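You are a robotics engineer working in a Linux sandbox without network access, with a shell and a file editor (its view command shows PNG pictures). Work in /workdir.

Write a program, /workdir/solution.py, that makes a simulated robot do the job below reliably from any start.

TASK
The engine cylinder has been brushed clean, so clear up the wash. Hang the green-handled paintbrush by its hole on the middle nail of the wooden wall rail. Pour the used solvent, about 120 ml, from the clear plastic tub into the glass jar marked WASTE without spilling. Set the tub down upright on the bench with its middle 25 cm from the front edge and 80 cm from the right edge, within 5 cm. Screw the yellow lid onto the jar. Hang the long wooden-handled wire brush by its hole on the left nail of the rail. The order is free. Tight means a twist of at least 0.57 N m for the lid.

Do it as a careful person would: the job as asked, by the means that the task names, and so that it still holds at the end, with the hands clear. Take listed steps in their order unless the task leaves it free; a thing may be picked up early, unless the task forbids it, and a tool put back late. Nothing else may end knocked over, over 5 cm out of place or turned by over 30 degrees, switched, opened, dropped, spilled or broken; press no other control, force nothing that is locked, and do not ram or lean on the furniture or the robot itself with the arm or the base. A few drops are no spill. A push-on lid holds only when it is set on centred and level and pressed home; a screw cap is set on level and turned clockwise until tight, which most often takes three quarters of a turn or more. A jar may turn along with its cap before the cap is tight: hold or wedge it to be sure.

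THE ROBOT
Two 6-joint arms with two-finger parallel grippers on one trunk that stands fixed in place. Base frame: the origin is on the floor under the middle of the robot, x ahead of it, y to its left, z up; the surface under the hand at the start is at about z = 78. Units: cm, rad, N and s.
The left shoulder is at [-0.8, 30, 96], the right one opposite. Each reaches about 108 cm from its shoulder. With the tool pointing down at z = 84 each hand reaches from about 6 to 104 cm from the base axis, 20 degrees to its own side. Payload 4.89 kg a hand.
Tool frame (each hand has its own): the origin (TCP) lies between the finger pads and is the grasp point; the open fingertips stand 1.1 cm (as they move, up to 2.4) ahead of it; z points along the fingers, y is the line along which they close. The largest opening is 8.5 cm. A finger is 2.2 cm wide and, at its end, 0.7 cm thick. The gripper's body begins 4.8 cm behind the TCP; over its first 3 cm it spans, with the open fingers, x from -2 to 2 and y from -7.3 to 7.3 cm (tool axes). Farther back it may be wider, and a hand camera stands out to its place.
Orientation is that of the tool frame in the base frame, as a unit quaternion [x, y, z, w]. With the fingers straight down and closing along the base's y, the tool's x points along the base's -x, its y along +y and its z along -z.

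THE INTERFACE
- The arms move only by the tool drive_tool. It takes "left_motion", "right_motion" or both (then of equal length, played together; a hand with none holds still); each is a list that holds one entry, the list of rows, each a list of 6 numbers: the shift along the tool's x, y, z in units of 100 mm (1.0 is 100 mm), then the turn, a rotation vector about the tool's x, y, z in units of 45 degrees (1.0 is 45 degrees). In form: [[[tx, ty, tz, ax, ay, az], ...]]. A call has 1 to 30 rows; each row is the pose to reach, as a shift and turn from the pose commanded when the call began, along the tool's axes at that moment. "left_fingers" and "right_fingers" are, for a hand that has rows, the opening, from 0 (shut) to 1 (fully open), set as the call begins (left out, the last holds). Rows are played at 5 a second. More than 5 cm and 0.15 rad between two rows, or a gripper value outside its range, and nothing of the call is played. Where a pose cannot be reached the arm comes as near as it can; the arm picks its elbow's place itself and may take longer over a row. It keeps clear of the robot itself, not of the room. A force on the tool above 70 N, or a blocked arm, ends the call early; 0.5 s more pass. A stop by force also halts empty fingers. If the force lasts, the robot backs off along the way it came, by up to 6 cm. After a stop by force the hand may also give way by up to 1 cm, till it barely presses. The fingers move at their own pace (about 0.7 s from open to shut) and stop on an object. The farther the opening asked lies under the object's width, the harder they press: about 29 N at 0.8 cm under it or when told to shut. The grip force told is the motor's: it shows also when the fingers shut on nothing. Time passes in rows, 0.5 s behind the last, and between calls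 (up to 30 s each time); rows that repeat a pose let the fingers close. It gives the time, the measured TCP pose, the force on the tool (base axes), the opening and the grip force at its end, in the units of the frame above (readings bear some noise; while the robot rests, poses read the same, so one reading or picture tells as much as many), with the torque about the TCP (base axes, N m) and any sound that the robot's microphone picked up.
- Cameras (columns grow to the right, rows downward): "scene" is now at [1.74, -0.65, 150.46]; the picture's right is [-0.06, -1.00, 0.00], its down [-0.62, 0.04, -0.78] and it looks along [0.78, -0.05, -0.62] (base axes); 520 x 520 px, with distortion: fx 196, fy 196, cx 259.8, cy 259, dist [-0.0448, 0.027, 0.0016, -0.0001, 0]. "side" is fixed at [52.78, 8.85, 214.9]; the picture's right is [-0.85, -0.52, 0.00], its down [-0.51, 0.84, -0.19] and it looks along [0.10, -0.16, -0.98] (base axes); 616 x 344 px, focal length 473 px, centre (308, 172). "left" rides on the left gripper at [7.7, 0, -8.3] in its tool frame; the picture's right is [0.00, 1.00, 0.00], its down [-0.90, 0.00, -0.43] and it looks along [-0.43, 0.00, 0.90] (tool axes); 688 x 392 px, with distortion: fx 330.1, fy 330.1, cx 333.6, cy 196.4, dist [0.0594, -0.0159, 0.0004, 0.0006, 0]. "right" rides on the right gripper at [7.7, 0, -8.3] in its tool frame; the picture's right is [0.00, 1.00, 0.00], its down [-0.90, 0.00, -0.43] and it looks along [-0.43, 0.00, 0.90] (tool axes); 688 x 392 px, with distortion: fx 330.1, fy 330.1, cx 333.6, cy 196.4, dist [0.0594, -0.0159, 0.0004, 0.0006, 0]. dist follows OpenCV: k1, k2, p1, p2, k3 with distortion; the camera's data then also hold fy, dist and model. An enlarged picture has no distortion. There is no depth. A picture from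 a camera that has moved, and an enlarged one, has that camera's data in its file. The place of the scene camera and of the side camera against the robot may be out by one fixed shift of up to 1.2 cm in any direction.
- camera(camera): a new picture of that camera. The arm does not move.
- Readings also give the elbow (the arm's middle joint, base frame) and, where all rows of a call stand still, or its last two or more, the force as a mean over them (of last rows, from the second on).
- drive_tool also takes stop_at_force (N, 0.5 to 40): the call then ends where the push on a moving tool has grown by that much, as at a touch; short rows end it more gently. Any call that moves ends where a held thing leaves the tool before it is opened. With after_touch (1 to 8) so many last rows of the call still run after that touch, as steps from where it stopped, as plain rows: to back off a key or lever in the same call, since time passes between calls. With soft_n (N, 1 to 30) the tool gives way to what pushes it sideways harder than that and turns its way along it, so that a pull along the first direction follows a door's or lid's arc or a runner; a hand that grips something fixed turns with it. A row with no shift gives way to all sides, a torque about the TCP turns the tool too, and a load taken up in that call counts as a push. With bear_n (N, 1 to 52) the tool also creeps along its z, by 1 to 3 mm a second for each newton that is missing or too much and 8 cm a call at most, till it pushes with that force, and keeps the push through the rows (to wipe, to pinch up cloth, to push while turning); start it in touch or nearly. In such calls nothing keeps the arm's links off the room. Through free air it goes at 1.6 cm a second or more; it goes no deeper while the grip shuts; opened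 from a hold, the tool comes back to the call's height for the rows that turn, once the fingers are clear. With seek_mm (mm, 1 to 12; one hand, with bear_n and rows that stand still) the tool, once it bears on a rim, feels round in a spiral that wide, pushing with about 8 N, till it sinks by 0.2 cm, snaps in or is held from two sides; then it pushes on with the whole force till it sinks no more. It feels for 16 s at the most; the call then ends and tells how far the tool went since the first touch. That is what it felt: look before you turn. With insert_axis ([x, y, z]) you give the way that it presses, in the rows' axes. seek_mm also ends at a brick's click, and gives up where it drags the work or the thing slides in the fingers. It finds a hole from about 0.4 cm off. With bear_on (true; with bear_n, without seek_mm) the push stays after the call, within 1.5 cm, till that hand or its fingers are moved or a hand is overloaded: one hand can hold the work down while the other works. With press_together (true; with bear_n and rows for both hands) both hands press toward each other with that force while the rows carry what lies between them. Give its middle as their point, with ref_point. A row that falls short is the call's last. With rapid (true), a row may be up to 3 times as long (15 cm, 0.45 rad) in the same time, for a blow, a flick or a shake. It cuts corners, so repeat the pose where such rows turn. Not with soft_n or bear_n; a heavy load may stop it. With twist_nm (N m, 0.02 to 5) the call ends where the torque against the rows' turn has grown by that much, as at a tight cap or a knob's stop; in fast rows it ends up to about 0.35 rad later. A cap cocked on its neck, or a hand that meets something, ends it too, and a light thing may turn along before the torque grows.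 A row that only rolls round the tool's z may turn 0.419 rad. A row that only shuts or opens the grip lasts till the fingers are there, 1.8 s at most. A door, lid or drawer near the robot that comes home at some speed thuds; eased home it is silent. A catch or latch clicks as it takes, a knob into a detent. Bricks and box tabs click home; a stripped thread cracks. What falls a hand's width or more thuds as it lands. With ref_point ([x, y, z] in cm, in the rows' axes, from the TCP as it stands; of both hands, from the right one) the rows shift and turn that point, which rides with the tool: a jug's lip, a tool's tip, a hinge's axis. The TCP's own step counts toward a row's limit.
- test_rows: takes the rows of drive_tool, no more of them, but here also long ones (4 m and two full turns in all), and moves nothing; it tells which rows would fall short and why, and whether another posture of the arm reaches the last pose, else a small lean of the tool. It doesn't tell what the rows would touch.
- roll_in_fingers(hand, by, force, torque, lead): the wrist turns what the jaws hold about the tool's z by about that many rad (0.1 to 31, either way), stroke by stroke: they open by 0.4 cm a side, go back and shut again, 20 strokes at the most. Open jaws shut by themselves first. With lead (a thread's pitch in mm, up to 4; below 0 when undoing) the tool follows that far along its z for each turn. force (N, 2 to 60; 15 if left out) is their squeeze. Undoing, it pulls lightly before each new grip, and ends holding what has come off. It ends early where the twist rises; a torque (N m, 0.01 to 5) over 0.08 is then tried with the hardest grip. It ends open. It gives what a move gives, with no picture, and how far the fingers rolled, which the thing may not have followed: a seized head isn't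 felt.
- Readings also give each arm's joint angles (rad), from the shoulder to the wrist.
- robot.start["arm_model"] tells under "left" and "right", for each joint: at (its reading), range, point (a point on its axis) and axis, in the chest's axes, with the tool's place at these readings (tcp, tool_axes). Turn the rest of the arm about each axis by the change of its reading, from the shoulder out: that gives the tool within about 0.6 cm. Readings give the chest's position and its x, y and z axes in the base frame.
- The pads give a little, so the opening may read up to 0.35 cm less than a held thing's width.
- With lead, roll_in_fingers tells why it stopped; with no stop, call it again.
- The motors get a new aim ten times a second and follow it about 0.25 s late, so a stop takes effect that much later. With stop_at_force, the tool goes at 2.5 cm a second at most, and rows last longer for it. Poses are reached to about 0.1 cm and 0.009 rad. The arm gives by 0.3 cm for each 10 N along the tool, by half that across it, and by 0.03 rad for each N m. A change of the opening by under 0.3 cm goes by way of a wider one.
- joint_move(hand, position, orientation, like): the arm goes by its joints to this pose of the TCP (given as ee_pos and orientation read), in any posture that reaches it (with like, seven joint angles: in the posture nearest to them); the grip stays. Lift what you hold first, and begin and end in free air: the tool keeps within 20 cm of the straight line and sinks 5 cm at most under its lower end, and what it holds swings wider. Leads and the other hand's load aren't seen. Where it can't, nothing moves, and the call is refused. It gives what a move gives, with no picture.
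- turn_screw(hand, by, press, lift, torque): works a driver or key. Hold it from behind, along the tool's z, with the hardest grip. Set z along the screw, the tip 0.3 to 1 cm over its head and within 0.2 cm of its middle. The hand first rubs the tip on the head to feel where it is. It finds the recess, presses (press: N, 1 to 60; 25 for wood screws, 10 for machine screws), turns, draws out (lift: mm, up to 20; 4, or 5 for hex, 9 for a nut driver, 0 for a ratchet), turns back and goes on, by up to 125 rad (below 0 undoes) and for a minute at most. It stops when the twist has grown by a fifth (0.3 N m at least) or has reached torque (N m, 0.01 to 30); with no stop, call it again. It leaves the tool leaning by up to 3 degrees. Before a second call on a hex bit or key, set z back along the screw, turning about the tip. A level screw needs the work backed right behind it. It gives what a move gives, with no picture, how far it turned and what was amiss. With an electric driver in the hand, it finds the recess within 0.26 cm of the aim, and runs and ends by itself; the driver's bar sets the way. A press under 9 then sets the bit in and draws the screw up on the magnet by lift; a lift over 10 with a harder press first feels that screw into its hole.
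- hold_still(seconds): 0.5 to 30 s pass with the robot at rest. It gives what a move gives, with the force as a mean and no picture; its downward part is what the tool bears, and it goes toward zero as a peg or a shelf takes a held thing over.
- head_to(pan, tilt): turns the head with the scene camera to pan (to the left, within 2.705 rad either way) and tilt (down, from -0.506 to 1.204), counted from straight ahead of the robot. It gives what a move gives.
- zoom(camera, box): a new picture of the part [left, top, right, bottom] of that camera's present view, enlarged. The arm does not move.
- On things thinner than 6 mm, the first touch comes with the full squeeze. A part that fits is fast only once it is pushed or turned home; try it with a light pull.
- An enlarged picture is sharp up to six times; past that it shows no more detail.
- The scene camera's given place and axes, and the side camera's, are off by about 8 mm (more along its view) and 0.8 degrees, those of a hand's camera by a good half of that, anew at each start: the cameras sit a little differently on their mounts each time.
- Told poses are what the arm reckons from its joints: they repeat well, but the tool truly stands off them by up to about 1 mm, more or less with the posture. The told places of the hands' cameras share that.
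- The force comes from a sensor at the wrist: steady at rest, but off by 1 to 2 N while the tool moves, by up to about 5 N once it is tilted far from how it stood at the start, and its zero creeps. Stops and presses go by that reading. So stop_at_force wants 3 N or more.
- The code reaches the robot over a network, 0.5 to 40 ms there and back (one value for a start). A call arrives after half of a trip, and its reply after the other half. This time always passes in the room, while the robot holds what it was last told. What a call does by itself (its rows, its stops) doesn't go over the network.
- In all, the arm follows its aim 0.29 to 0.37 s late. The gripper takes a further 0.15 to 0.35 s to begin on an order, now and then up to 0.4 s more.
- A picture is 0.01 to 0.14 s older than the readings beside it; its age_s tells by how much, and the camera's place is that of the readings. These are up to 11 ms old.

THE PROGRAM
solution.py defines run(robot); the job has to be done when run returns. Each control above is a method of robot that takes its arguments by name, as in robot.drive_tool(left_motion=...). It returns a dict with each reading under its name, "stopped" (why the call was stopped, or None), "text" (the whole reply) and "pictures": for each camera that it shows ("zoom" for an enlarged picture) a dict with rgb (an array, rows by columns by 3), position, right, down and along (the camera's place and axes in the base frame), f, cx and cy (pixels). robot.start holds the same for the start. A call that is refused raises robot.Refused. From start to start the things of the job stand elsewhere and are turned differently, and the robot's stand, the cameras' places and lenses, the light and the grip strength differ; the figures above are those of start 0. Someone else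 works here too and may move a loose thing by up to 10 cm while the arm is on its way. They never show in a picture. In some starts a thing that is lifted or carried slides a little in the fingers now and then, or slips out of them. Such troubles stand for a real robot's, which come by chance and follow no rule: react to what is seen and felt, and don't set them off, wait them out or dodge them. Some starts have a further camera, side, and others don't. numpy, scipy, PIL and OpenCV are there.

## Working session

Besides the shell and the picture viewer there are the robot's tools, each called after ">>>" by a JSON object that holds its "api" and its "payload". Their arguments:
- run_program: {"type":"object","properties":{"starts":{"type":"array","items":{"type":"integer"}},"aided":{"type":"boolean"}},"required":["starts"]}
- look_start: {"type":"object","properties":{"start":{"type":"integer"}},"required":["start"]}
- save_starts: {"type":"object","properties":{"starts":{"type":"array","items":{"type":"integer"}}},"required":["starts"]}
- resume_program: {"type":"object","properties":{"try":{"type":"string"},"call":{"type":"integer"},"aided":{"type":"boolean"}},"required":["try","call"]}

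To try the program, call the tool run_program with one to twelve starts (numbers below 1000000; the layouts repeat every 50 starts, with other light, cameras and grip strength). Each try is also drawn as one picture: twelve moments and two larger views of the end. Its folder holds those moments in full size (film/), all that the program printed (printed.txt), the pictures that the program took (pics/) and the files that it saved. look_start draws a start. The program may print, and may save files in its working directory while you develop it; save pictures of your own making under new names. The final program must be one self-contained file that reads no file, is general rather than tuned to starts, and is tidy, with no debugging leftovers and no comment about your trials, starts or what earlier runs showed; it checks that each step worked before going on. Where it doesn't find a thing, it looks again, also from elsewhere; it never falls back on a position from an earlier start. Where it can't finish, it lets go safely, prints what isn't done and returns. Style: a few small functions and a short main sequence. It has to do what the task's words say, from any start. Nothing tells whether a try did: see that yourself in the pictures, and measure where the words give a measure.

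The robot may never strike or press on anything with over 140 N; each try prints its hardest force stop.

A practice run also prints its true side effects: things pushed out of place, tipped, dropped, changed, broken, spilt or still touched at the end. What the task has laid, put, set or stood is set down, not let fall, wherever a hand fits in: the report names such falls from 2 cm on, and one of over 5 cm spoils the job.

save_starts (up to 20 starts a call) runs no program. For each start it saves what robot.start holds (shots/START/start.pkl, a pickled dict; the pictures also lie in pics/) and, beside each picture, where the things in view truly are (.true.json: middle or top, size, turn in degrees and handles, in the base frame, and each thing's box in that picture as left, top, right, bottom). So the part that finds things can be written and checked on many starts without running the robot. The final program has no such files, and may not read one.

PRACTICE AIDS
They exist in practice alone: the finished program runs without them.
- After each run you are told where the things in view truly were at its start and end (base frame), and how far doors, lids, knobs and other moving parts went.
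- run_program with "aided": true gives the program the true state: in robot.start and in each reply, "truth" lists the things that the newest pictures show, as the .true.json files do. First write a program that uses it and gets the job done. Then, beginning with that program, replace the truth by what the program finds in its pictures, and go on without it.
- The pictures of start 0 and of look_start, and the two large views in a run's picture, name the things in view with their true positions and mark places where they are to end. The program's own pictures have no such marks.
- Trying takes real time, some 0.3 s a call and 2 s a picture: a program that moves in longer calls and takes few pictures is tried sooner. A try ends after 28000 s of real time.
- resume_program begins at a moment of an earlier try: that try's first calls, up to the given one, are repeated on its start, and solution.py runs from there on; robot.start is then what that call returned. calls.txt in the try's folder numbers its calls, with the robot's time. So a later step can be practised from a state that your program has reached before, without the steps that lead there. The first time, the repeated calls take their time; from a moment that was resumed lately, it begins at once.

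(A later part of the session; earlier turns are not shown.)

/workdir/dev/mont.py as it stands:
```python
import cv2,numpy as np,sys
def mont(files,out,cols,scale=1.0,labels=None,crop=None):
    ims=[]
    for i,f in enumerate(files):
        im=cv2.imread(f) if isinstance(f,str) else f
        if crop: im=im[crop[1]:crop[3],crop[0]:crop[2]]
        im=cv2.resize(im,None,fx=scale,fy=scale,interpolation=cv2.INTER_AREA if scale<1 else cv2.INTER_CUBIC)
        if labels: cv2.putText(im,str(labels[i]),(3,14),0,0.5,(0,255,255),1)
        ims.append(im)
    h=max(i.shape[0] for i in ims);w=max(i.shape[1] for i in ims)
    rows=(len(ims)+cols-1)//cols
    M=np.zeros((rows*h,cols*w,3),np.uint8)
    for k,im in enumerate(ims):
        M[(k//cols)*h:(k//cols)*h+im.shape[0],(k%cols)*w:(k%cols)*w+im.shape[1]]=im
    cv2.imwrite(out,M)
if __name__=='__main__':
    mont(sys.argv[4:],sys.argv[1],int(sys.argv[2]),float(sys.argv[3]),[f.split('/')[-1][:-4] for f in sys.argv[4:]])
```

View /tmp/a.png

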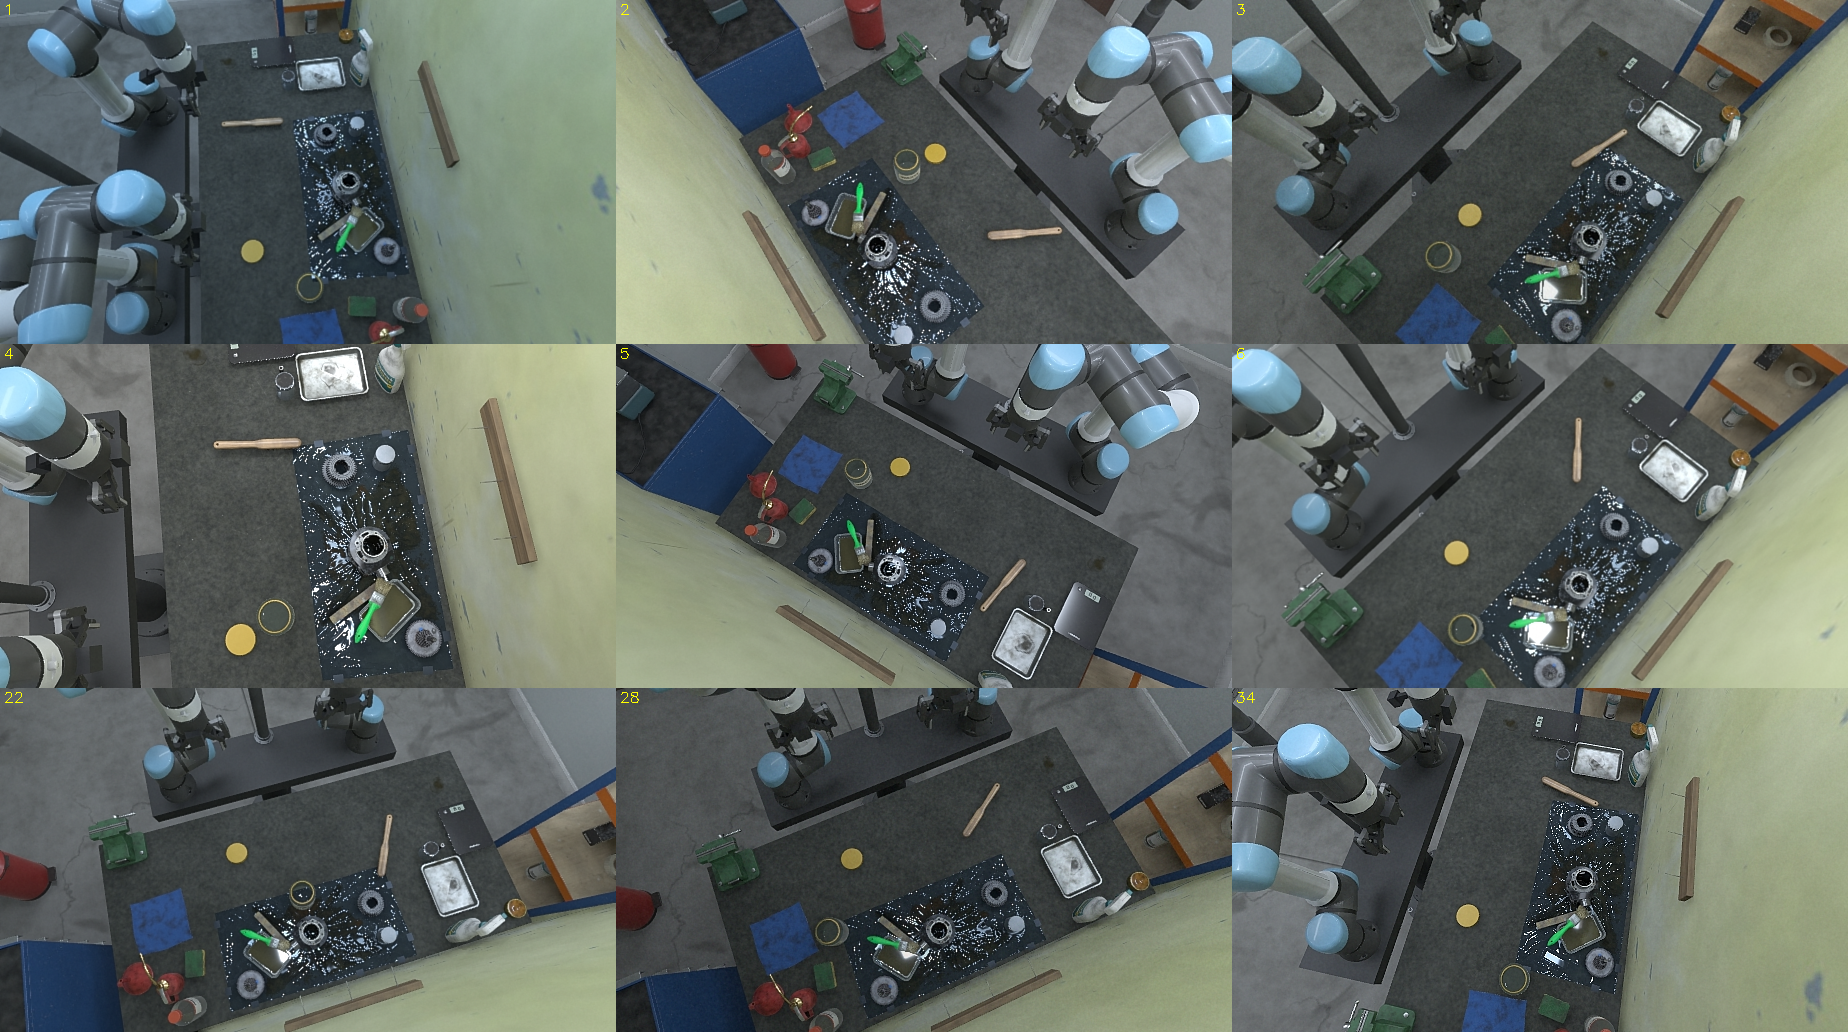

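View /tmp/b.png

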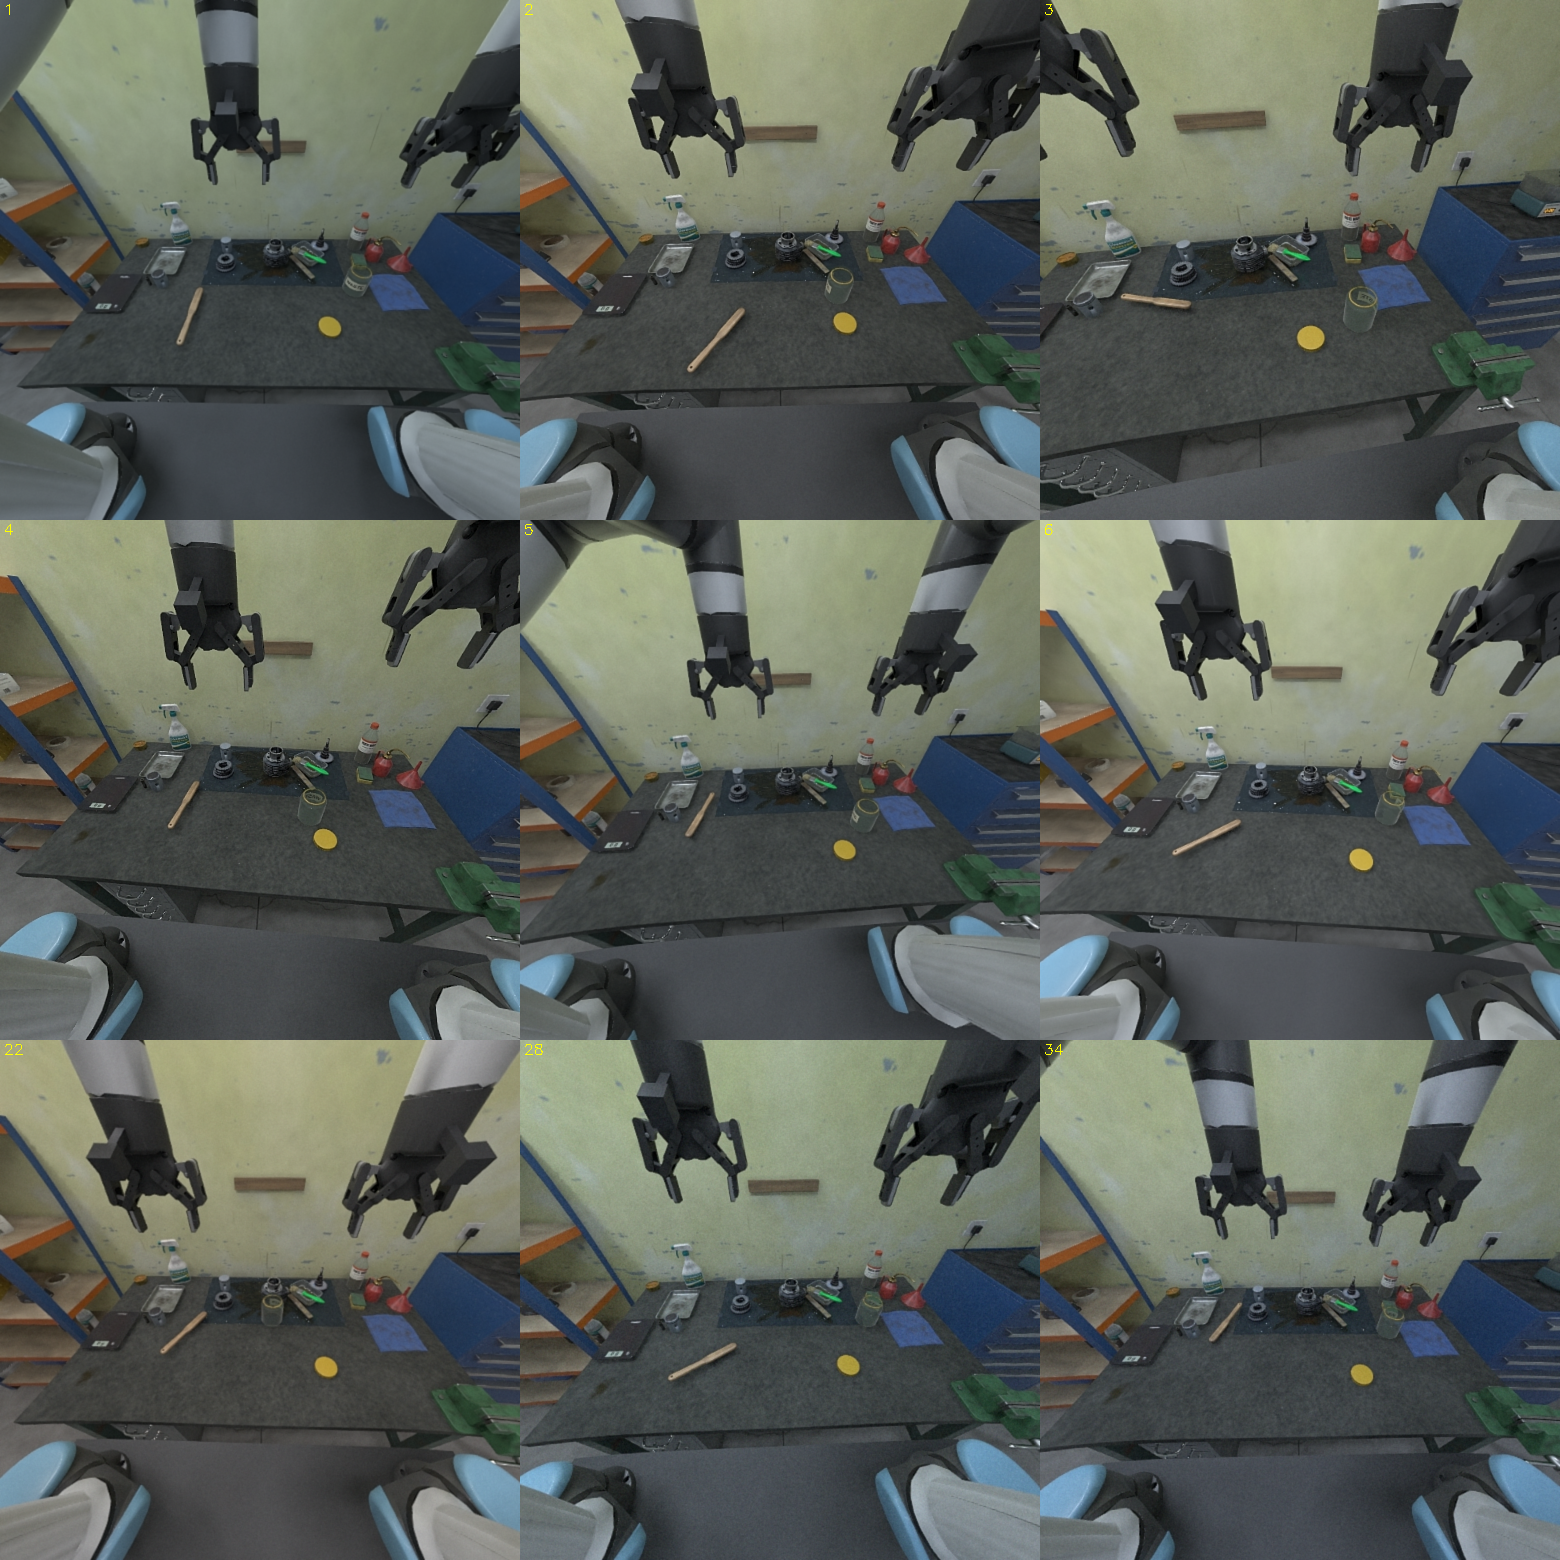

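```bash
cd /workdir; cat > dev/lib0.py <<'E'
import numpy as np, cv2, pickle
from scipy.spatial.transform import Rotation as Rot, Slerp
np.set_printoptions(precision=3,suppress=True,linewidth=200)
def unit(v):
    v=np.asarray(v,float); return v/np.linalg.norm(v)
def frame(z,x):
    z=unit(z); x=unit(np.asarray(x,float)-z*np.dot(x,z)); return np.column_stack([x,np.cross(z,x),z])
DOWN=frame([0,0,-1],[-1,0,0])
class Bot:
    def __init__(s,robot):
        s.r=robot; s.last=robot.start; s.n=0; s.log={}
    def pose(s,h):
        return np.array(s.last[h+'_ee_pos']),Rot.from_quat(s.last[h+'_orientation']).as_matrix()
    def go(s,h,p,R=None,grip=None,step=4.5,astep=0.14,**kw):
        p=np.asarray(p,float)
        for _ in range(6):
            p0,R0=s.pose(h)
            if R is None: R=R0
            d=R0.T@(p-p0); w=Rot.from_matrix(R0.T@R).as_rotvec()
            n=max(1,int(np.ceil(max(np.linalg.norm(d)/step,np.linalg.norm(w)/astep))))
            rows=[list(np.r_[d*k/n/10,w*k/n/(np.pi/4)]) for k in range(1,min(n,30)+1)]
            a={h+'_motion':[rows]}
            if grip is not None: a[h+'_fingers']=grip
            s.last=s.r.drive_tool(**a,**kw)
            if n<=30 or s.last['stopped']: break
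        print(h,'go',p,'->',s.pose(h)[0],s.last['stopped'],s.last[h+'_joint angles'],list(s.last.get('pictures',{})))
        return s.last
    def cam(s,c,name):
        r=s.r.camera(camera=c); p=r['pictures'][c]; s.log[name]=p; return p
    def zoom(s,c,box,name):
        r=s.r.zoom(camera=c,box=[int(b) for b in box]); p=r['pictures']['zoom']; s.log[name]=p
        print(name,{k:(v if k!='rgb' else v.shape) for k,v in p.items()})
        return p
    def zoom_at(s,c,P,rad,name):
        p=s.cam(c,name+'_full'); u=project(p,P); r=rad*p['f']/np.dot(np.asarray(P)-p['position'],p['along'])
        H,W=p['rgb'].shape[:2]
        return s.zoom(c,[max(0,u[0]-r),max(0,u[1]-r),min(W,u[0]+r),min(H,u[1]+r)],name)
    def save(s):
        pickle.dump(s.log,open('log.pkl','wb'))
def project(c,P):
    P=np.asarray(P,float); d=P-c['position']
    x=d@c['right']/(d@c['along']); y=d@c['down']/(d@c['along'])
    if c.get('dist') is not None:
        k1,k2,p1,p2,k3=c['dist']; r=x*x+y*y; g=1+k1*r+k2*r*r+k3*r**3
        x,y=x*g+2*p1*x*y+p2*(r+2*x*x),y*g+p1*(r+2*y*y)+2*p2*x*y
    return np.stack([c['cx']+c['f']*x,c['cy']+c.get('fy',c['f'])*y],-1)
def ray(c,uv):
    uv=np.asarray(uv,float); sh=uv.shape[:-1]
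    K=np.array([[c['f'],0,c['cx']],[0,c.get('fy',c['f']),c['cy']],[0,0,1.]])
    n=cv2.undistortPoints(uv.reshape(-1,1,2),K,np.asarray(c['dist'],float) if c.get('dist') is not None else None).reshape(*sh,2)
    return n[...,:1]*np.asarray(c['right'])+n[...,1:]*np.asarray(c['down'])+np.asarray(c['along'])
def onz(c,uv,z):
    d=ray(c,uv); return np.asarray(c['position'])+d*((z-c['position'][2])/d[...,2:])
CAMP=np.array([7.7,0,-8.3]); CAMA=unit([-0.43,0,0.9027])
def view(target,dirn,dist,up):
    """tool pose whose camera looks along dirn at target; up ~ tool x"""
    C=frame(dirn,up); T=frame(CAMA,[1,0,0]); R=C@T.T
    return np.asarray(target,float)-unit(dirn)*dist-R@CAMP,R
E
cat > dev/e1.py <<'E'
def run(robot):
    b=Bot(robot)
    print(robot.start['truth'])
    jar=np.array([56.9,-25.2,88]); lid=np.array([42.5,-29.5,79]); tub=np.array([83,-27.8,82]); wb=np.array([67.6,16.3,81])
    b.go('right',*view(lid,[0,0,-1],35,[-1,0,0])); b.zoom_at('right',lid,7,'lid_top')
    print(b.last['text'])
    b.go('right',*view(jar,[0,0,-1],35,[-1,0,0])); b.zoom_at('right',jar,7,'jar_top')
    b.go('right',*view(tub,[0.2,0,-1],35,[-1,0,0])); b.zoom_at('right',tub,13,'tub_top')
    b.go('right',*view(tub,[1,0,-1],35,[0,0,1])); b.zoom_at('right',tub,13,'tub_obl')
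    b.go('left',*view(wb,[0.0,0,-1],35,[-1,0,0])); b.zoom_at('left',wb,16,'wb_top')
    b.save()
E
cat dev/lib0.py dev/e1.py > solution.py
```

```text
(no output)
```

>>> {"api": "run_program", "payload": {"starts": [0], "aided": true}}

```text
start 0: the program ran to its end; ended at 14 s after 15 calls; force stops 0; side effects: none; picture: runs/005_start0/film.png
truly, at the start (base frame, cm): pale bristled brush middle [79.3, -27.4, 84.1], turned 54.0 degrees; middle nail top [99.5, -7.0, 130.4], turned -90.0 degrees; wash tub middle [84.7, -27.8, 80.7], turned -144.0 degrees; waste jar middle [56.9, -25.2, 84.9], turned 166.0 degrees; wash bench top [62.2, -5.0, 78.0], turned -90.0 degrees; wire brush middle [67.6, 16.3, 80.0], turned 94.0 degrees; left nail top [99.5, 4.0, 130.4], turned -90.0 degrees
truly, at the end (base frame, cm): pale bristled brush middle [79.3, -27.4, 84.1], turned 54.0 degrees; middle nail top [99.5, -7.0, 130.4], turned -90.0 degrees; wash tub middle [84.7, -27.8, 80.7], turned -144.0 degrees; waste jar middle [56.9, -25.2, 84.9], turned 166.0 degrees; wash bench top [62.2, -5.0, 78.0], turned -90.0 degrees; wire brush middle [67.6, 16.3, 80.0], turned 94.0 degrees; left nail top [99.5, 4.0, 130.4], turned -90.0 degrees; rusty flat bar middle [76.8, -24.0, 78.5], turned -152.0 degrees; smallest gear middle [78.0, 15.6, 82.5], turned -62.0 degrees; small gear middle [78.0, 15.6, 81.2], turned -85.0 degrees; large gear middle [78.1, 15.9, 79.9], turned -40.0 degrees; largest gear middle [77.5, 16.0, 78.6], turned -80.0 degrees; lid middle [42.0, -30.0, 78.7], turned -90.0 degrees; cylinder barrel middle [82.1, -11.4, 84.3], turned -90.0 degrees; piston middle [91.1, 17.0, 81.9], turned -82.0 degrees; gear axle middle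 [93.3, -36.8, 84.8], turned -90.0 degrees
114.02]), 'right': array([0.001, 1.   , 0.002]), 'down': array([ 1.   , -0.001, -0.002]), 'along': array([-0.002,  0.002, -1.   ]), 'f': 974.1, 'cx': 348.6, 'cy': 195.4, 'age_s': 0.04, 'rgb': (389, 688, 3)}
t: 2.7
left_ee_pos: [37.87, 8.42, 139.47]
left_orientation: [0.0, 1.0, 0.0, 0.0]
left_wrist_force: [-0.2, 0.0, 0.2]
left_moment: [0.01, -0.02, 0.01]
left_finger_gap: 8.52
left_finger_force: 0.0
left_joint angles: [0.518, 0.105, 0.0, 0.761, 0.867, 1.571, 0.518]
left_elbow: [9.52, 39.19, 138.32]
right_ee_pos: [45.85, -29.47, 103.18]
right_orientation: [0.001, 0.975, 0.0, -0.222]
right_wrist_force: [2.1, -0.3, -0.4]
right_moment: [0.08, 0.28, -0.02]
right_finger_gap: 8.52
right_finger_force: 0.0
right_joint angles: [-0.019, 0.07, 0.0, 1.735, 1.356, 1.578, -0.016]
right_elbow: [9.01, -41.4, 138.39]
right joints allow a turn about the tool's z of: [2.967, -2.967]
chest position: [-0.01, 0.01, 96.01]
chest axes: [[1.0, 0.0, 0.0002], [0.0, 1.0, -0.0001], [-0.0002, 0.0001, 1.0]]
head pan, tilt: [-0.063, 0.672]
right go [ 60.282 -25.2   112.195] -> [ 60.18 -25.22 112.25] None [0.052, 0.419, 0.0, 1.061, 1.037, 1.55, 0.049] []
jar_top {'position': array([ 56.91, -25.19, 123.12]), 'right': array([-0.   ,  1.   ,  0.001]), 'down': array([1.   , 0.   , 0.001]), 'along': array([ 0.001,  0.001, -1.   ]), 'f': 981.8, 'cx': 345.8, 'cy': 196.9, 'age_s': 0.046, 'rgb': (389, 688, 3)}
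right go [ 81.571 -27.8   106.389] -> [ 81.64 -27.7  106.46] None [0.009, 0.953, 0.0, 0.312, 1.019, 1.564, 0.009] []
tub_top {'position': array([ 76.32, -27.77, 116.4 ]), 'right': array([-0.001,  1.   ,  0.005]), 'down': array([ 0.981, -0.001,  0.196]), 'along': array([ 0.196,  0.005, -0.981]), 'f': 529.8, 'cx': 348.1, 'cy': 198.1, 'age_s': 0.028, 'rgb': (389, 688, 3)}
right go [ 63.5   -27.8    96.717] -> [ 63.92 -28.05  96.93] None [-0.021, 0.504, 0.0, 2.353, 4.088, 1.497, 3.06] []
tub_obl {'position': array([ 58.64, -27.93, 107.  ]), 'right': array([ 0.076, -0.996,  0.052]), 'down': array([-0.702, -0.09 , -0.706]), 'along': array([ 0.708,  0.017, -0.706]), 'f': 525.6, 'cx': 338.7, 'cy': 187.1, 'age_s': 0.022, 'rgb': (389, 688, 3)}
left go [ 70.982  16.3   105.195] -> [ 70.99  16.3  105.17] None [0.159, 0.806, 0.0, 0.614, 0.981, 1.503, 0.141] []
wb_top {'position': array([ 67.64,  16.25, 115.87]), 'right': array([0.001, 1.   , 0.001]), 'down': array([ 1.   , -0.001,  0.   ]), 'along': array([ 0.   ,  0.001, -1.   ]), 'f': 428.2, 'cx': 344.2, 'cy': 195.4, 'age_s': 0.042, 'rgb': (389, 688, 3)}
```

```bash
cd /workdir/runs/005_start0; ls -R . | head -60; cat calls.txt | cut -c1-300; head -c 2500 printed.txt; python3 ../../dev/mont.py /tmp/a.png 2 1.3 pics/*zoom*.png
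```

```text
.:
calls.txt
film
film.png
log.pkl
pics
printed.txt
solution.py

./film:
00_0s.png
01_0s.png
02_6s.png
03_6s.png
04_6s.png
05_6s.png
06_11s.png
07_11s.png
08_11s.png
09_11s.png
10_14s.png
11_14s.png

./pics:
000_left.json
000_left.png
000_right.json
000_right.png
000_scene.json
000_scene.png
000_side.json
000_side.png
002_right.json
002_right.png
003_zoom.json
003_zoom.png
005_right.json
005_right.png
006_zoom.json
006_zoom.png
009_right.json
009_right.png
010_zoom.json
010_zoom.png
013_right.json
013_right.png
014_zoom.json
014_zoom.png
016_left.json
016_left.png
017_zoom.json
017_zoom.png
1 2.7 s drive_tool
2 2.7 s camera
3 2.8 s zoom
4 4.2 s drive_tool
5 4.3 s camera
6 4.3 s zoom
7 6.0 s drive_tool
8 6.0 s camera
9 6.1 s zoom
10 11.3 s drive_tool
11 11.3 s camera
12 11.4 s zoom
13 14.4 s drive_tool
14 14.4 s camera
15 14.5 s zoom
[{'name': 'pale bristled brush', 'centre': [79.3, -27.4, 84.1], 'size': [18.9, 4.2, 1.2], 'yaw': 54.0, 'tilt': 1, 'foot_top_z': [83.4, 84.7]}, {'name': 'middle nail', 'top': [99.5, -7.0, 130.4], 'size': [1.2, 4.4], 'yaw': -90.0}, {'name': 'wash tub', 'centre': [84.7, -27.8, 80.7], 'size': [15.0, 10.2, 5.5], 'yaw': -144.0, 'tilt': 0, 'foot_top_z': [78.0, 83.5]}, {'name': 'waste jar', 'centre': [56.9, -25.2, 84.9], 'size': [10.0, 10.0, 13.8], 'yaw': 166.0, 'tilt': 0, 'foot_top_z': [78.0, 91.8]}, {'name': 'wash bench', 'top': [62.2, -5.0, 78.0], 'size': [158.0, 79.5], 'yaw': -90.0}, {'name': 'wire brush', 'centre': [67.6, 16.3, 80.0], 'size': [26.6, 3.0, 4.0], 'yaw': 94.0, 'tilt': 0, 'foot_top_z': [78.0, 82.0], 'handles': [[68.1, 8.7, 81.3]]}, {'name': 'left nail', 'top': [99.5, 4.0, 130.4], 'size': [1.2, 4.4], 'yaw': -90.0}]
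right go [ 45.882 -29.5   103.195] -> [ 45.85 -29.47 103.18] None [-0.019, 0.07, 0.0, 1.735, 1.356, 1.578, -0.016] []
lid_top {'position': array([ 42.58, -29.5 , 114.02]), 'right': array([0.001, 1.   , 0.002]), 'down': array([ 1.   , -0.001, -0.002]), 'along': array([-0.002,  0.002, -1.   ]), 'f': 974.1, 'cx': 348.6, 'cy': 195.4, 'age_s': 0.04, 'rgb': (389, 688, 3)}
t: 2.7
left_ee_pos: [37.87, 8.42, 139.47]
left_orientation: [0.0, 1.0, 0.0, 0.0]
left_wrist_force: [-0.2, 0.0, 0.2]
left_moment: [0.01, -0.02, 0.01]
left_finger_gap: 8.52
left_finger_force: 0.0
left_joint angles: [0.518, 0.105, 0.0, 0.761, 0.867, 1.571, 0.518]
left_elbow: [9.52, 39.19, 138.32]
right_ee_pos: [45.85, -29.47, 103.18]
right_orientation: [0.001, 0.975, 0.0, -0.222]
right_wrist_force: [2.1, -0.3, -0.4]
right_moment: [0.08, 0.28, -0.02]
right_finger_gap: 8.52
right_finger_force: 0.0
right_joint angles: [-0.019, 0.07, 0.0, 1.735, 1.356, 1.578, -0.016]
right_elbow: [9.01, -41.4, 138.39]
right joints allow a turn about the tool's z of: [2.967, -2.967]
chest position: [-0.01, 0.01, 96.01]
chest axes: [[1.0, 0.0, 0.0002], [0.0, 1.0, -0.0001], [-0.0002, 0.0001, 1.0]]
head pan, tilt: [-0.063, 0.672]
right go [ 60.282 -25.2   112.195] -> [ 60.18 -25.22 112.25] None [0.052, 0.419, 0.0, 1.061, 1.037, 1.55, 0.049] []
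jar_top {'position': array([ 56.91, -25.19, 123.12]), 'right': array([-0.   ,  1.   ,  0.001]), 'down': array([1.   , 0.   , 0.001]), 'along': array([ 0.001,  0.001, -1.   ]), 'f': 981.8, 'cx': 345.8, 'cy': 196.9, 'age_s': 0.046, 'rgb': (389, 688, 3)}
right go [ 81.571 -27.8   106.389] -> [ 81.64 -27.7  106.46] None [0.009, 0.953, 0.0, 0.312, 1.019, 1.564, 0.009] 
```

View /tmp/a.png

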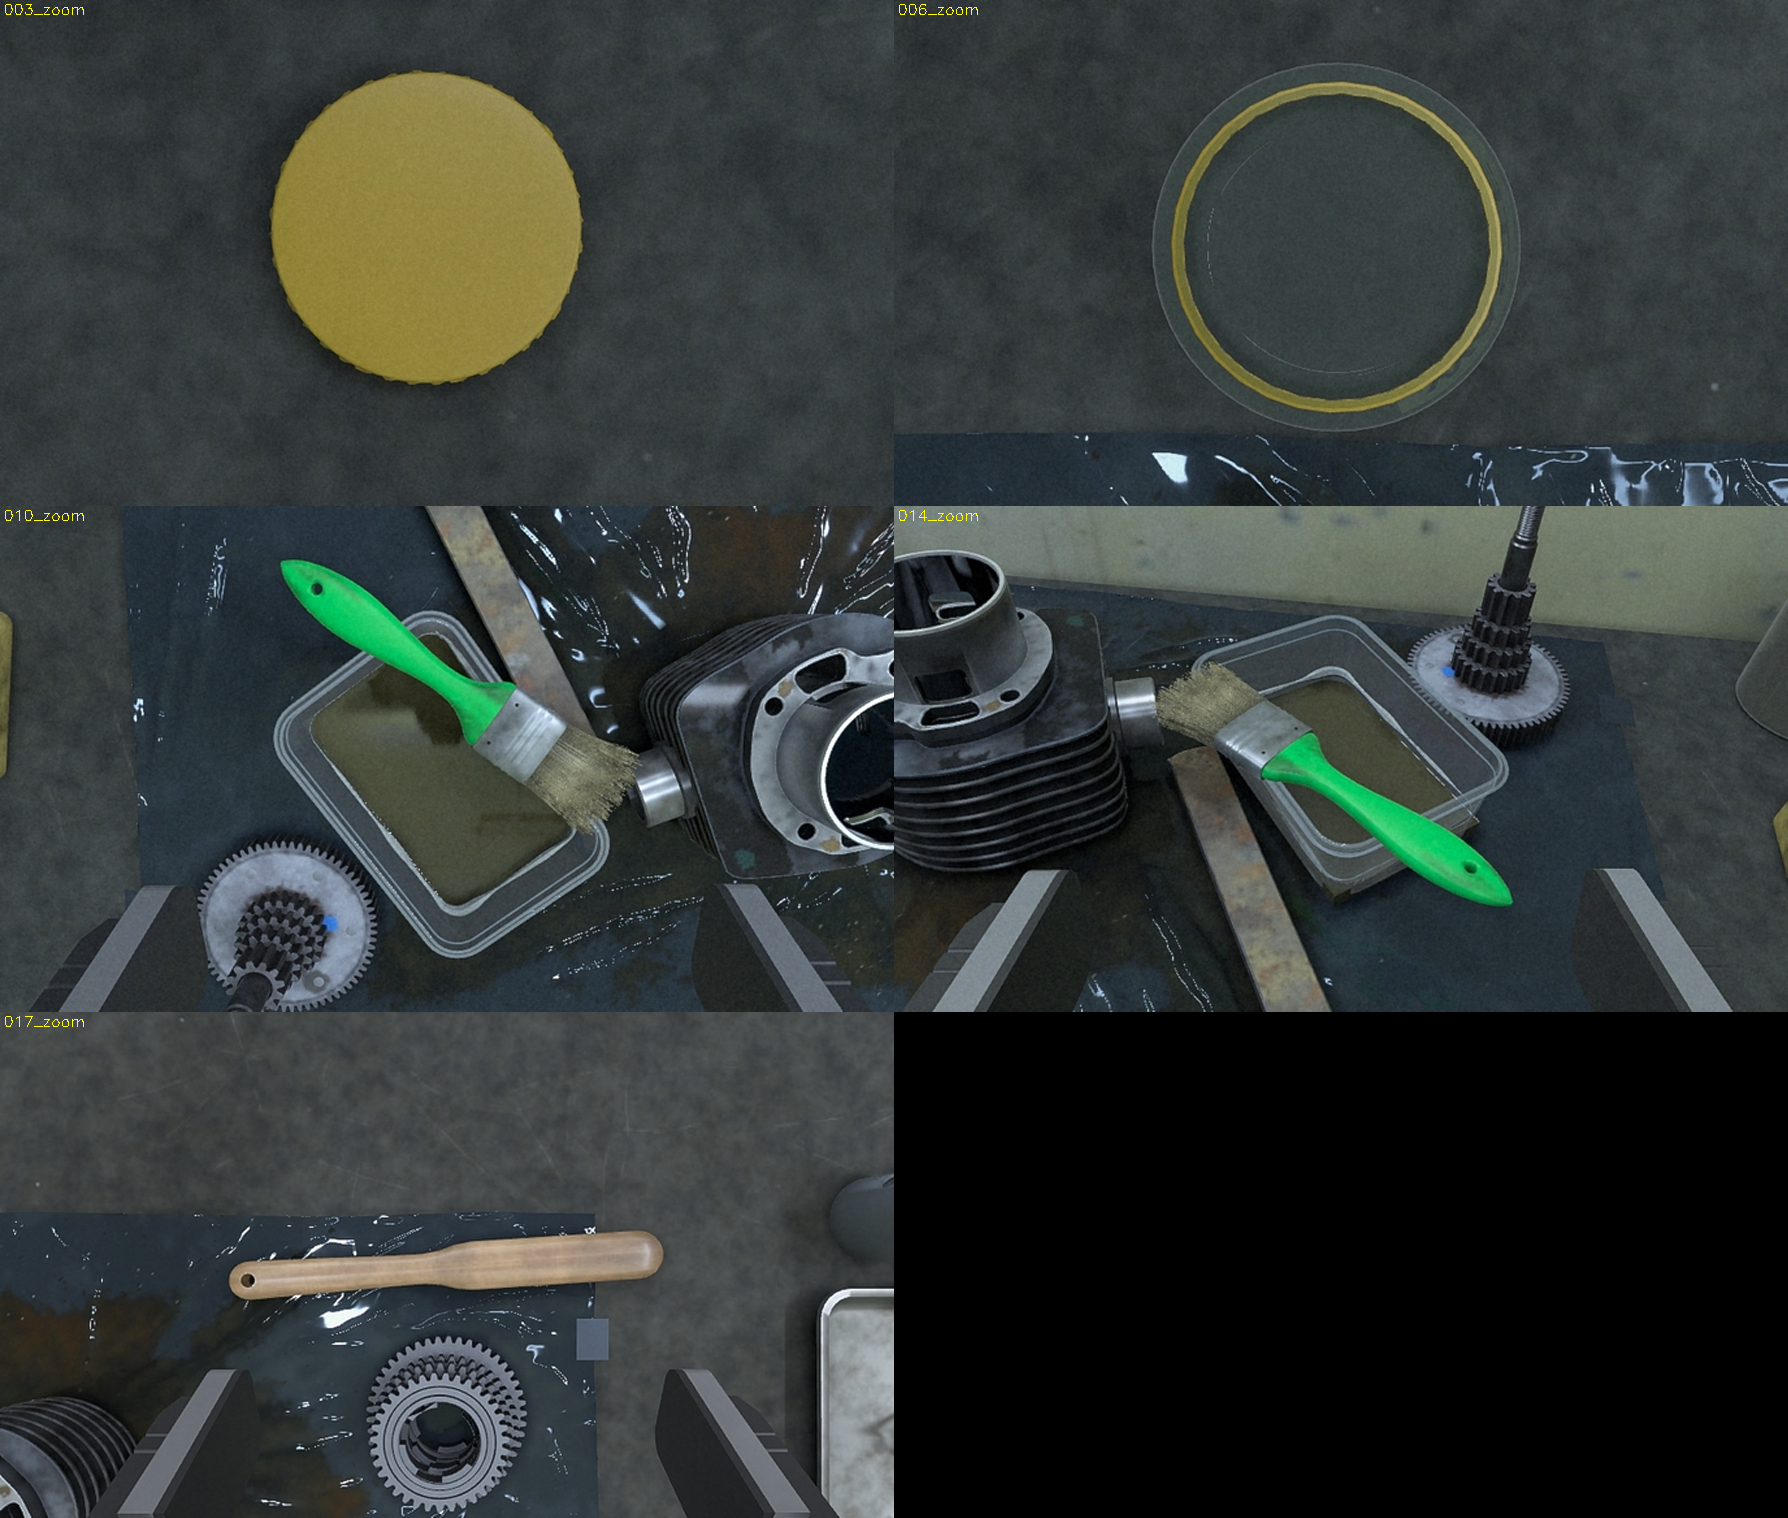

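View /workdir/runs/005_start0/film.png

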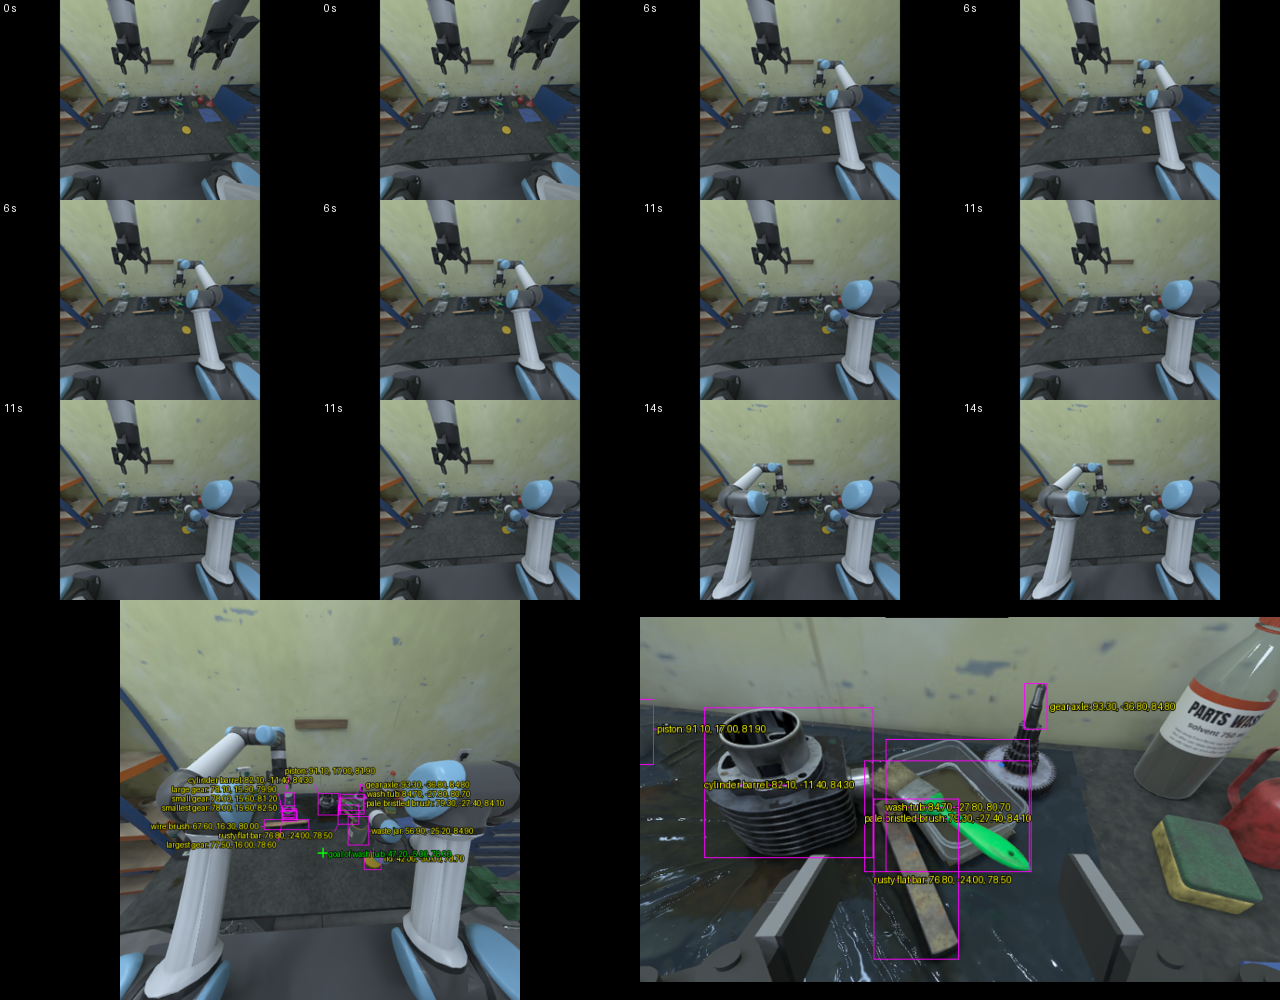

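```bash
cd /workdir; cat > dev/e2.py <<'E'
def run(robot):
    b=Bot(robot)
    T={}
    def tr():
        for t in robot.camera(camera='right')['truth']+robot.camera(camera='left')['truth']: T[t['name']]=t
    jar=np.array([56.9,-25.2,88]); lid=np.array([42.,-30,79]); tub=np.array([83,-27.8,82]); wb=np.array([67.6,16.3,80])
    b.go('right',*view(lid,[0,0,-1],35,[-1,0,0])); tr()
    b.go('right',*view(tub,[0.2,0,-1],35,[-1,0,0])); tr()
    b.go('right',[50,-40,115],DOWN)
    b.go('right',*view(jar+[0,0,10],[0.2,1,-0.25],30,[0,0,1]))
    b.go('right',*view(jar,[0.2,1,-0.25],30,[0,0,1])); b.zoom_at('right',jar-[0,0,3],9,'jar_side'); b.zoom_at('right',jar+[0,0,2],3.5,'jar_side2')
    b.go('right',*view(lid,[0.,1,-0.6],30,[0,0,1])); b.zoom_at('right',lid,4,'lid_side')
    b.go('left',[50,20,115],DOWN)
    b.go('left',*view(wb+[0,0,10],[1,0,-0.5],30,[0,1,0]))
    b.go('left',*view(wb,[1,0,-0.5],30,[0,1,0])); b.zoom_at('left',wb,15,'wb_side'); tr()
    n=np.array([99.5,4,130.])
    b.go('left',*view(n,[1,0,0],30,[0,1,0])); b.zoom_at('left',n,4,'nail_front')
    b.go('left',*view(n,[0.6,-1,0],28,[1,0,0])); b.zoom_at('left',n,4,'nail_side'); tr()
    for t in T.values(): print(t)
    b.save()
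E
cat dev/lib0.py dev/e2.py > solution.py
```

```text
(no output)
```

>>> {"api": "run_program", "payload": {"starts": [0], "aided": true}}

```text
start 0: the program ran to its end; ended at 28 s after 31 calls; force stops 0; side effects: none; picture: runs/006_start0/film.png
truly, at the start (base frame, cm): pale bristled brush middle [79.3, -27.4, 84.1], turned 54.0 degrees; middle nail top [99.5, -7.0, 130.4], turned -90.0 degrees; wash tub middle [84.7, -27.8, 80.7], turned -144.0 degrees; waste jar middle [56.9, -25.2, 84.9], turned 166.0 degrees; wash bench top [62.2, -5.0, 78.0], turned -90.0 degrees; wire brush middle [67.6, 16.3, 80.0], turned 94.0 degrees; left nail top [99.5, 4.0, 130.4], turned -90.0 degrees
truly, at the end (base frame, cm): pale bristled brush middle [79.3, -27.4, 84.1], turned 54.0 degrees; middle nail top [99.5, -7.0, 130.4], turned -90.0 degrees; wash tub middle [84.7, -27.8, 80.7], turned -144.0 degrees; waste jar middle [56.9, -25.2, 84.9], turned 166.0 degrees; wash bench top [62.2, -5.0, 78.0], turned -90.0 degrees; wire brush middle [67.6, 16.3, 80.0], turned 94.0 degrees; left nail top [99.5, 4.0, 130.4], turned -90.0 degrees; lid middle [42.0, -30.0, 78.7], turned -90.0 degrees; rag middle [60.7, -65.2, 78.3], its own corners [[49.7, -55.2, 78.3], [50.5, -75.6, 78.3], [71.1, -74.8, 78.3], [70.3, -54.4, 78.4]], 100% lying open; vice jaw middle [21.9, -74.0, 85.0], slid to 0.0 (shut 0.0, open 8.0); vice screw bar middle [14.5, -74.0, 82.6], turned to 0.0 degrees (shut 0.0, open 200.0); sponge middle [80.0, -55.0, 79.6]; rusty flat bar middle [76.8, -24.0, 78.5], turned -152.0 degrees; degreaser spray trigger middle [96.3, 48.4, 100.5], turned to -0.0 degrees (shut 0.0, open 20.0)
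truly, parts that move: vice jaw slides from 0 (shut) to 80 (open) mm: 0 at the start, 0 to 0 on the way, 0 at the end; vice screw bar turns from 0 (shut) to 200 (open) degrees: 0 at the start, 0 to 0 on the way, 0 at the end; degreaser spray trigger turns from 0 (shut) to 20 (open) degrees: -0 at the start, -0 to -0 on the way, -0 at the end
y flat bar', 'centre': [76.8, -24.0, 78.5], 'size': [19.1, 2.6, 1.1], 'yaw': -152.0, 'tilt': 0, 'foot_top_z': [78.0, 79.1]}
{'name': 'gear axle', 'centre': [93.3, -36.8, 84.8], 'size': [1.5, 1.5, 13.7], 'yaw': -90.0, 'tilt': 0, 'foot_top_z': [78.0, 91.7]}
{'name': 'cylinder barrel', 'centre': [82.1, -11.4, 84.3], 'size': [14.7, 12.2, 12.6], 'yaw': -90.0, 'tilt': 0, 'foot_top_z': [78.0, 90.6]}
{'name': 'cluster gear', 'centre': [93.3, -36.8, 82.3], 'size': [10.2, 10.2, 8.6], 'yaw': -90.0, 'tilt': 0, 'foot_top_z': [78.0, 86.6]}
{'name': 'sponge', 'centre': [80.0, -55.0, 79.6], 'corners': [[84.9, -52.8, 78.3], [76.1, -51.3, 78.3], [75.1, -57.2, 79.7], [83.9, -58.7, 80.9]], 'top_z': 81.2}
{'name': 'solvent bottle', 'centre': [95.0, -58.0, 88.9], 'size': [7.8, 7.8, 21.8], 'yaw': -105.0, 'tilt': 0, 'foot_top_z': [78.0, 99.8]}
{'name': 'empty oil can', 'centre': [82.0, -65.0, 87.3], 'size': [18.6, 7.8, 18.6], 'yaw': 10.0, 'tilt': 0, 'foot_top_z': [78.0, 96.6], 'handles': [[90.9, -63.4, 84.0]]}
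{'name': 'rag', 'centre': [60.7, -65.2, 78.3], 'corners': [[71.1, -74.8, 78.3], [70.3, -54.4, 78.4], [49.7, -55.2, 78.3], [50.5, -75.6, 78.3]], 'top_z': 78.5, 'own_corners': [[49.7, -55.2, 78.3], [50.5, -75.6, 78.3], [71.1, -74.8, 78.3], [70.3, -54.4, 78.4]], 'lies_open': 1.0}
{'name': 'smallest gear', 'centre': [78.0, 15.6, 82.5], 'size': [8.2, 8.2, 1.3], 'yaw': -62.0, 'tilt': 0, 'foot_top_z': [81.8, 83.1]}
{'name': 'small gear', 'centre': [78.0, 15.6, 81.2], 'size': [8.9, 8.9, 1.3], 'yaw': -85.0, 'tilt': 0, 'foot_top_z': [80.6, 81.8]}
{'name': 'largest gear', 'centre': [77.5, 16.0, 78.6], 'size': [10.5, 10.5, 1.3], 'yaw': -80.0, 'tilt': 0, 'foot_top_z': [78.0, 79.3]}
{'name': 'large gear', 'centre': [78.1, 15.9, 79.9], 'size': [9.5, 9.5, 1.3], 'yaw': -40.0, 'tilt': 0, 'foot_top_z': [79.3, 80.6]}
{'name': 'vice jaw', 'centre': [21.9, -74.0, 85.0], 'moves': 'slides', 'axis': [-1.0, 0.0, 0.0], 'now': 0.0, 'shut_open': [0.0, 8.0]}
{'name': 'sooty piston', 'centre': [64.5, 45.0, 81.9], 'size': [5.7, 5.7, 7.8], 'yaw': -50.0, 'tilt': 0, 'foot_top_z': [78.0, 85.8]}
{'name': 'vice screw bar', 'centre': [14.5, -74.0, 82.6], 'handles': [[14.3, -74.0, 82.6]], 'moves': 'turns', 'axis': [-1.0, 0.0, 0.0], 'pivot': [16.1, -74.0, 82.6], 'now': 0.0, 'shut_open': [0.0, 200.0]}
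{'name': 'degreaser spray trigger', 'centre': [96.3, 48.4, 100.5], 'handles': [[96.0, 49.1, 100.0]], 'moves': 'turns', 'axis': [-0.94, -0.34, 0.0], 'pivot': [96.4, 48.0, 102.8], 'now': -0.0, 'shut_open': [0.0, 20.0]}
```

```bash
cd /workdir/runs/006_start0; grep -E "go |'lid'" printed.txt; python3 ../../dev/mont.py /tmp/a.png 2 1.3 pics/*zoom*.png
```

```text
right go [ 45.382 -30.    103.195] -> [ 45.28 -30.03 103.15] None [-0.03, 0.056, 0.0, 1.751, 1.354, 1.581, -0.026] []
right go [ 81.571 -27.8   106.389] -> [ 81.6  -27.8  106.79] None [0.01, 0.941, 0.0, 0.33, 1.03, 1.569, 0.009] []
right go [ 50. -40. 115.] -> [ 50.   -39.96 114.99] None [-0.264, -0.169, 0.0, 1.707, 1.536, 1.571, -0.265] []
right go [ 53.086 -44.271  99.285] -> [ 53.16 -44.33  99.3 ] None [-0.815, 0.581, 0.0, 1.773, 0.443, 0.646, -0.276] []
right go [ 53.086 -44.271  89.285] -> [ 53.05 -44.27  89.29] None [-0.815, 0.768, 0.0, 1.794, 0.648, 0.648, -0.279] []
right go [ 42.    -48.2    85.976] -> [ 41.96 -48.14  86.  ] None [-0.991, 0.579, 0.0, 2.011, 1.129, 0.988, 0.061] []
left go [ 50.  20. 115.] -> [ 49.95  20.04 114.99] None [0.185, -0.044, 0.0, 1.595, 1.548, 1.567, 0.185] []
left go [50.431 12.918 98.584] -> [50.56 12.95 98.61] None [0.716, 0.393, 0.0, 2.19, 3.269, 2.599, -0.976] []
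left go [50.431 12.918 88.584] -> [50.45 12.85 88.57] None [0.717, 0.656, 0.0, 2.201, 3.536, 2.594, -0.962] []
left go [ 80.305   0.618 130.   ] -> [ 80.32   0.5  129.9 ] None [0.599, 0.902, 0.0, 0.726, 3.189, 2.616, -1.566] []
left go [ 87.753  17.005 130.   ] -> [ 87.71  16.91 130.11] None [-0.028, 0.592, 0.0, 1.271, 3.433, 0.956, -1.576] []
{'name': 'lid', 'centre': [42.0, -30.0, 78.7], 'size': [8.6, 8.5, 1.5], 'yaw': -90.0, 'tilt': 0, 'foot_top_z': [78.0, 79.5]}
```

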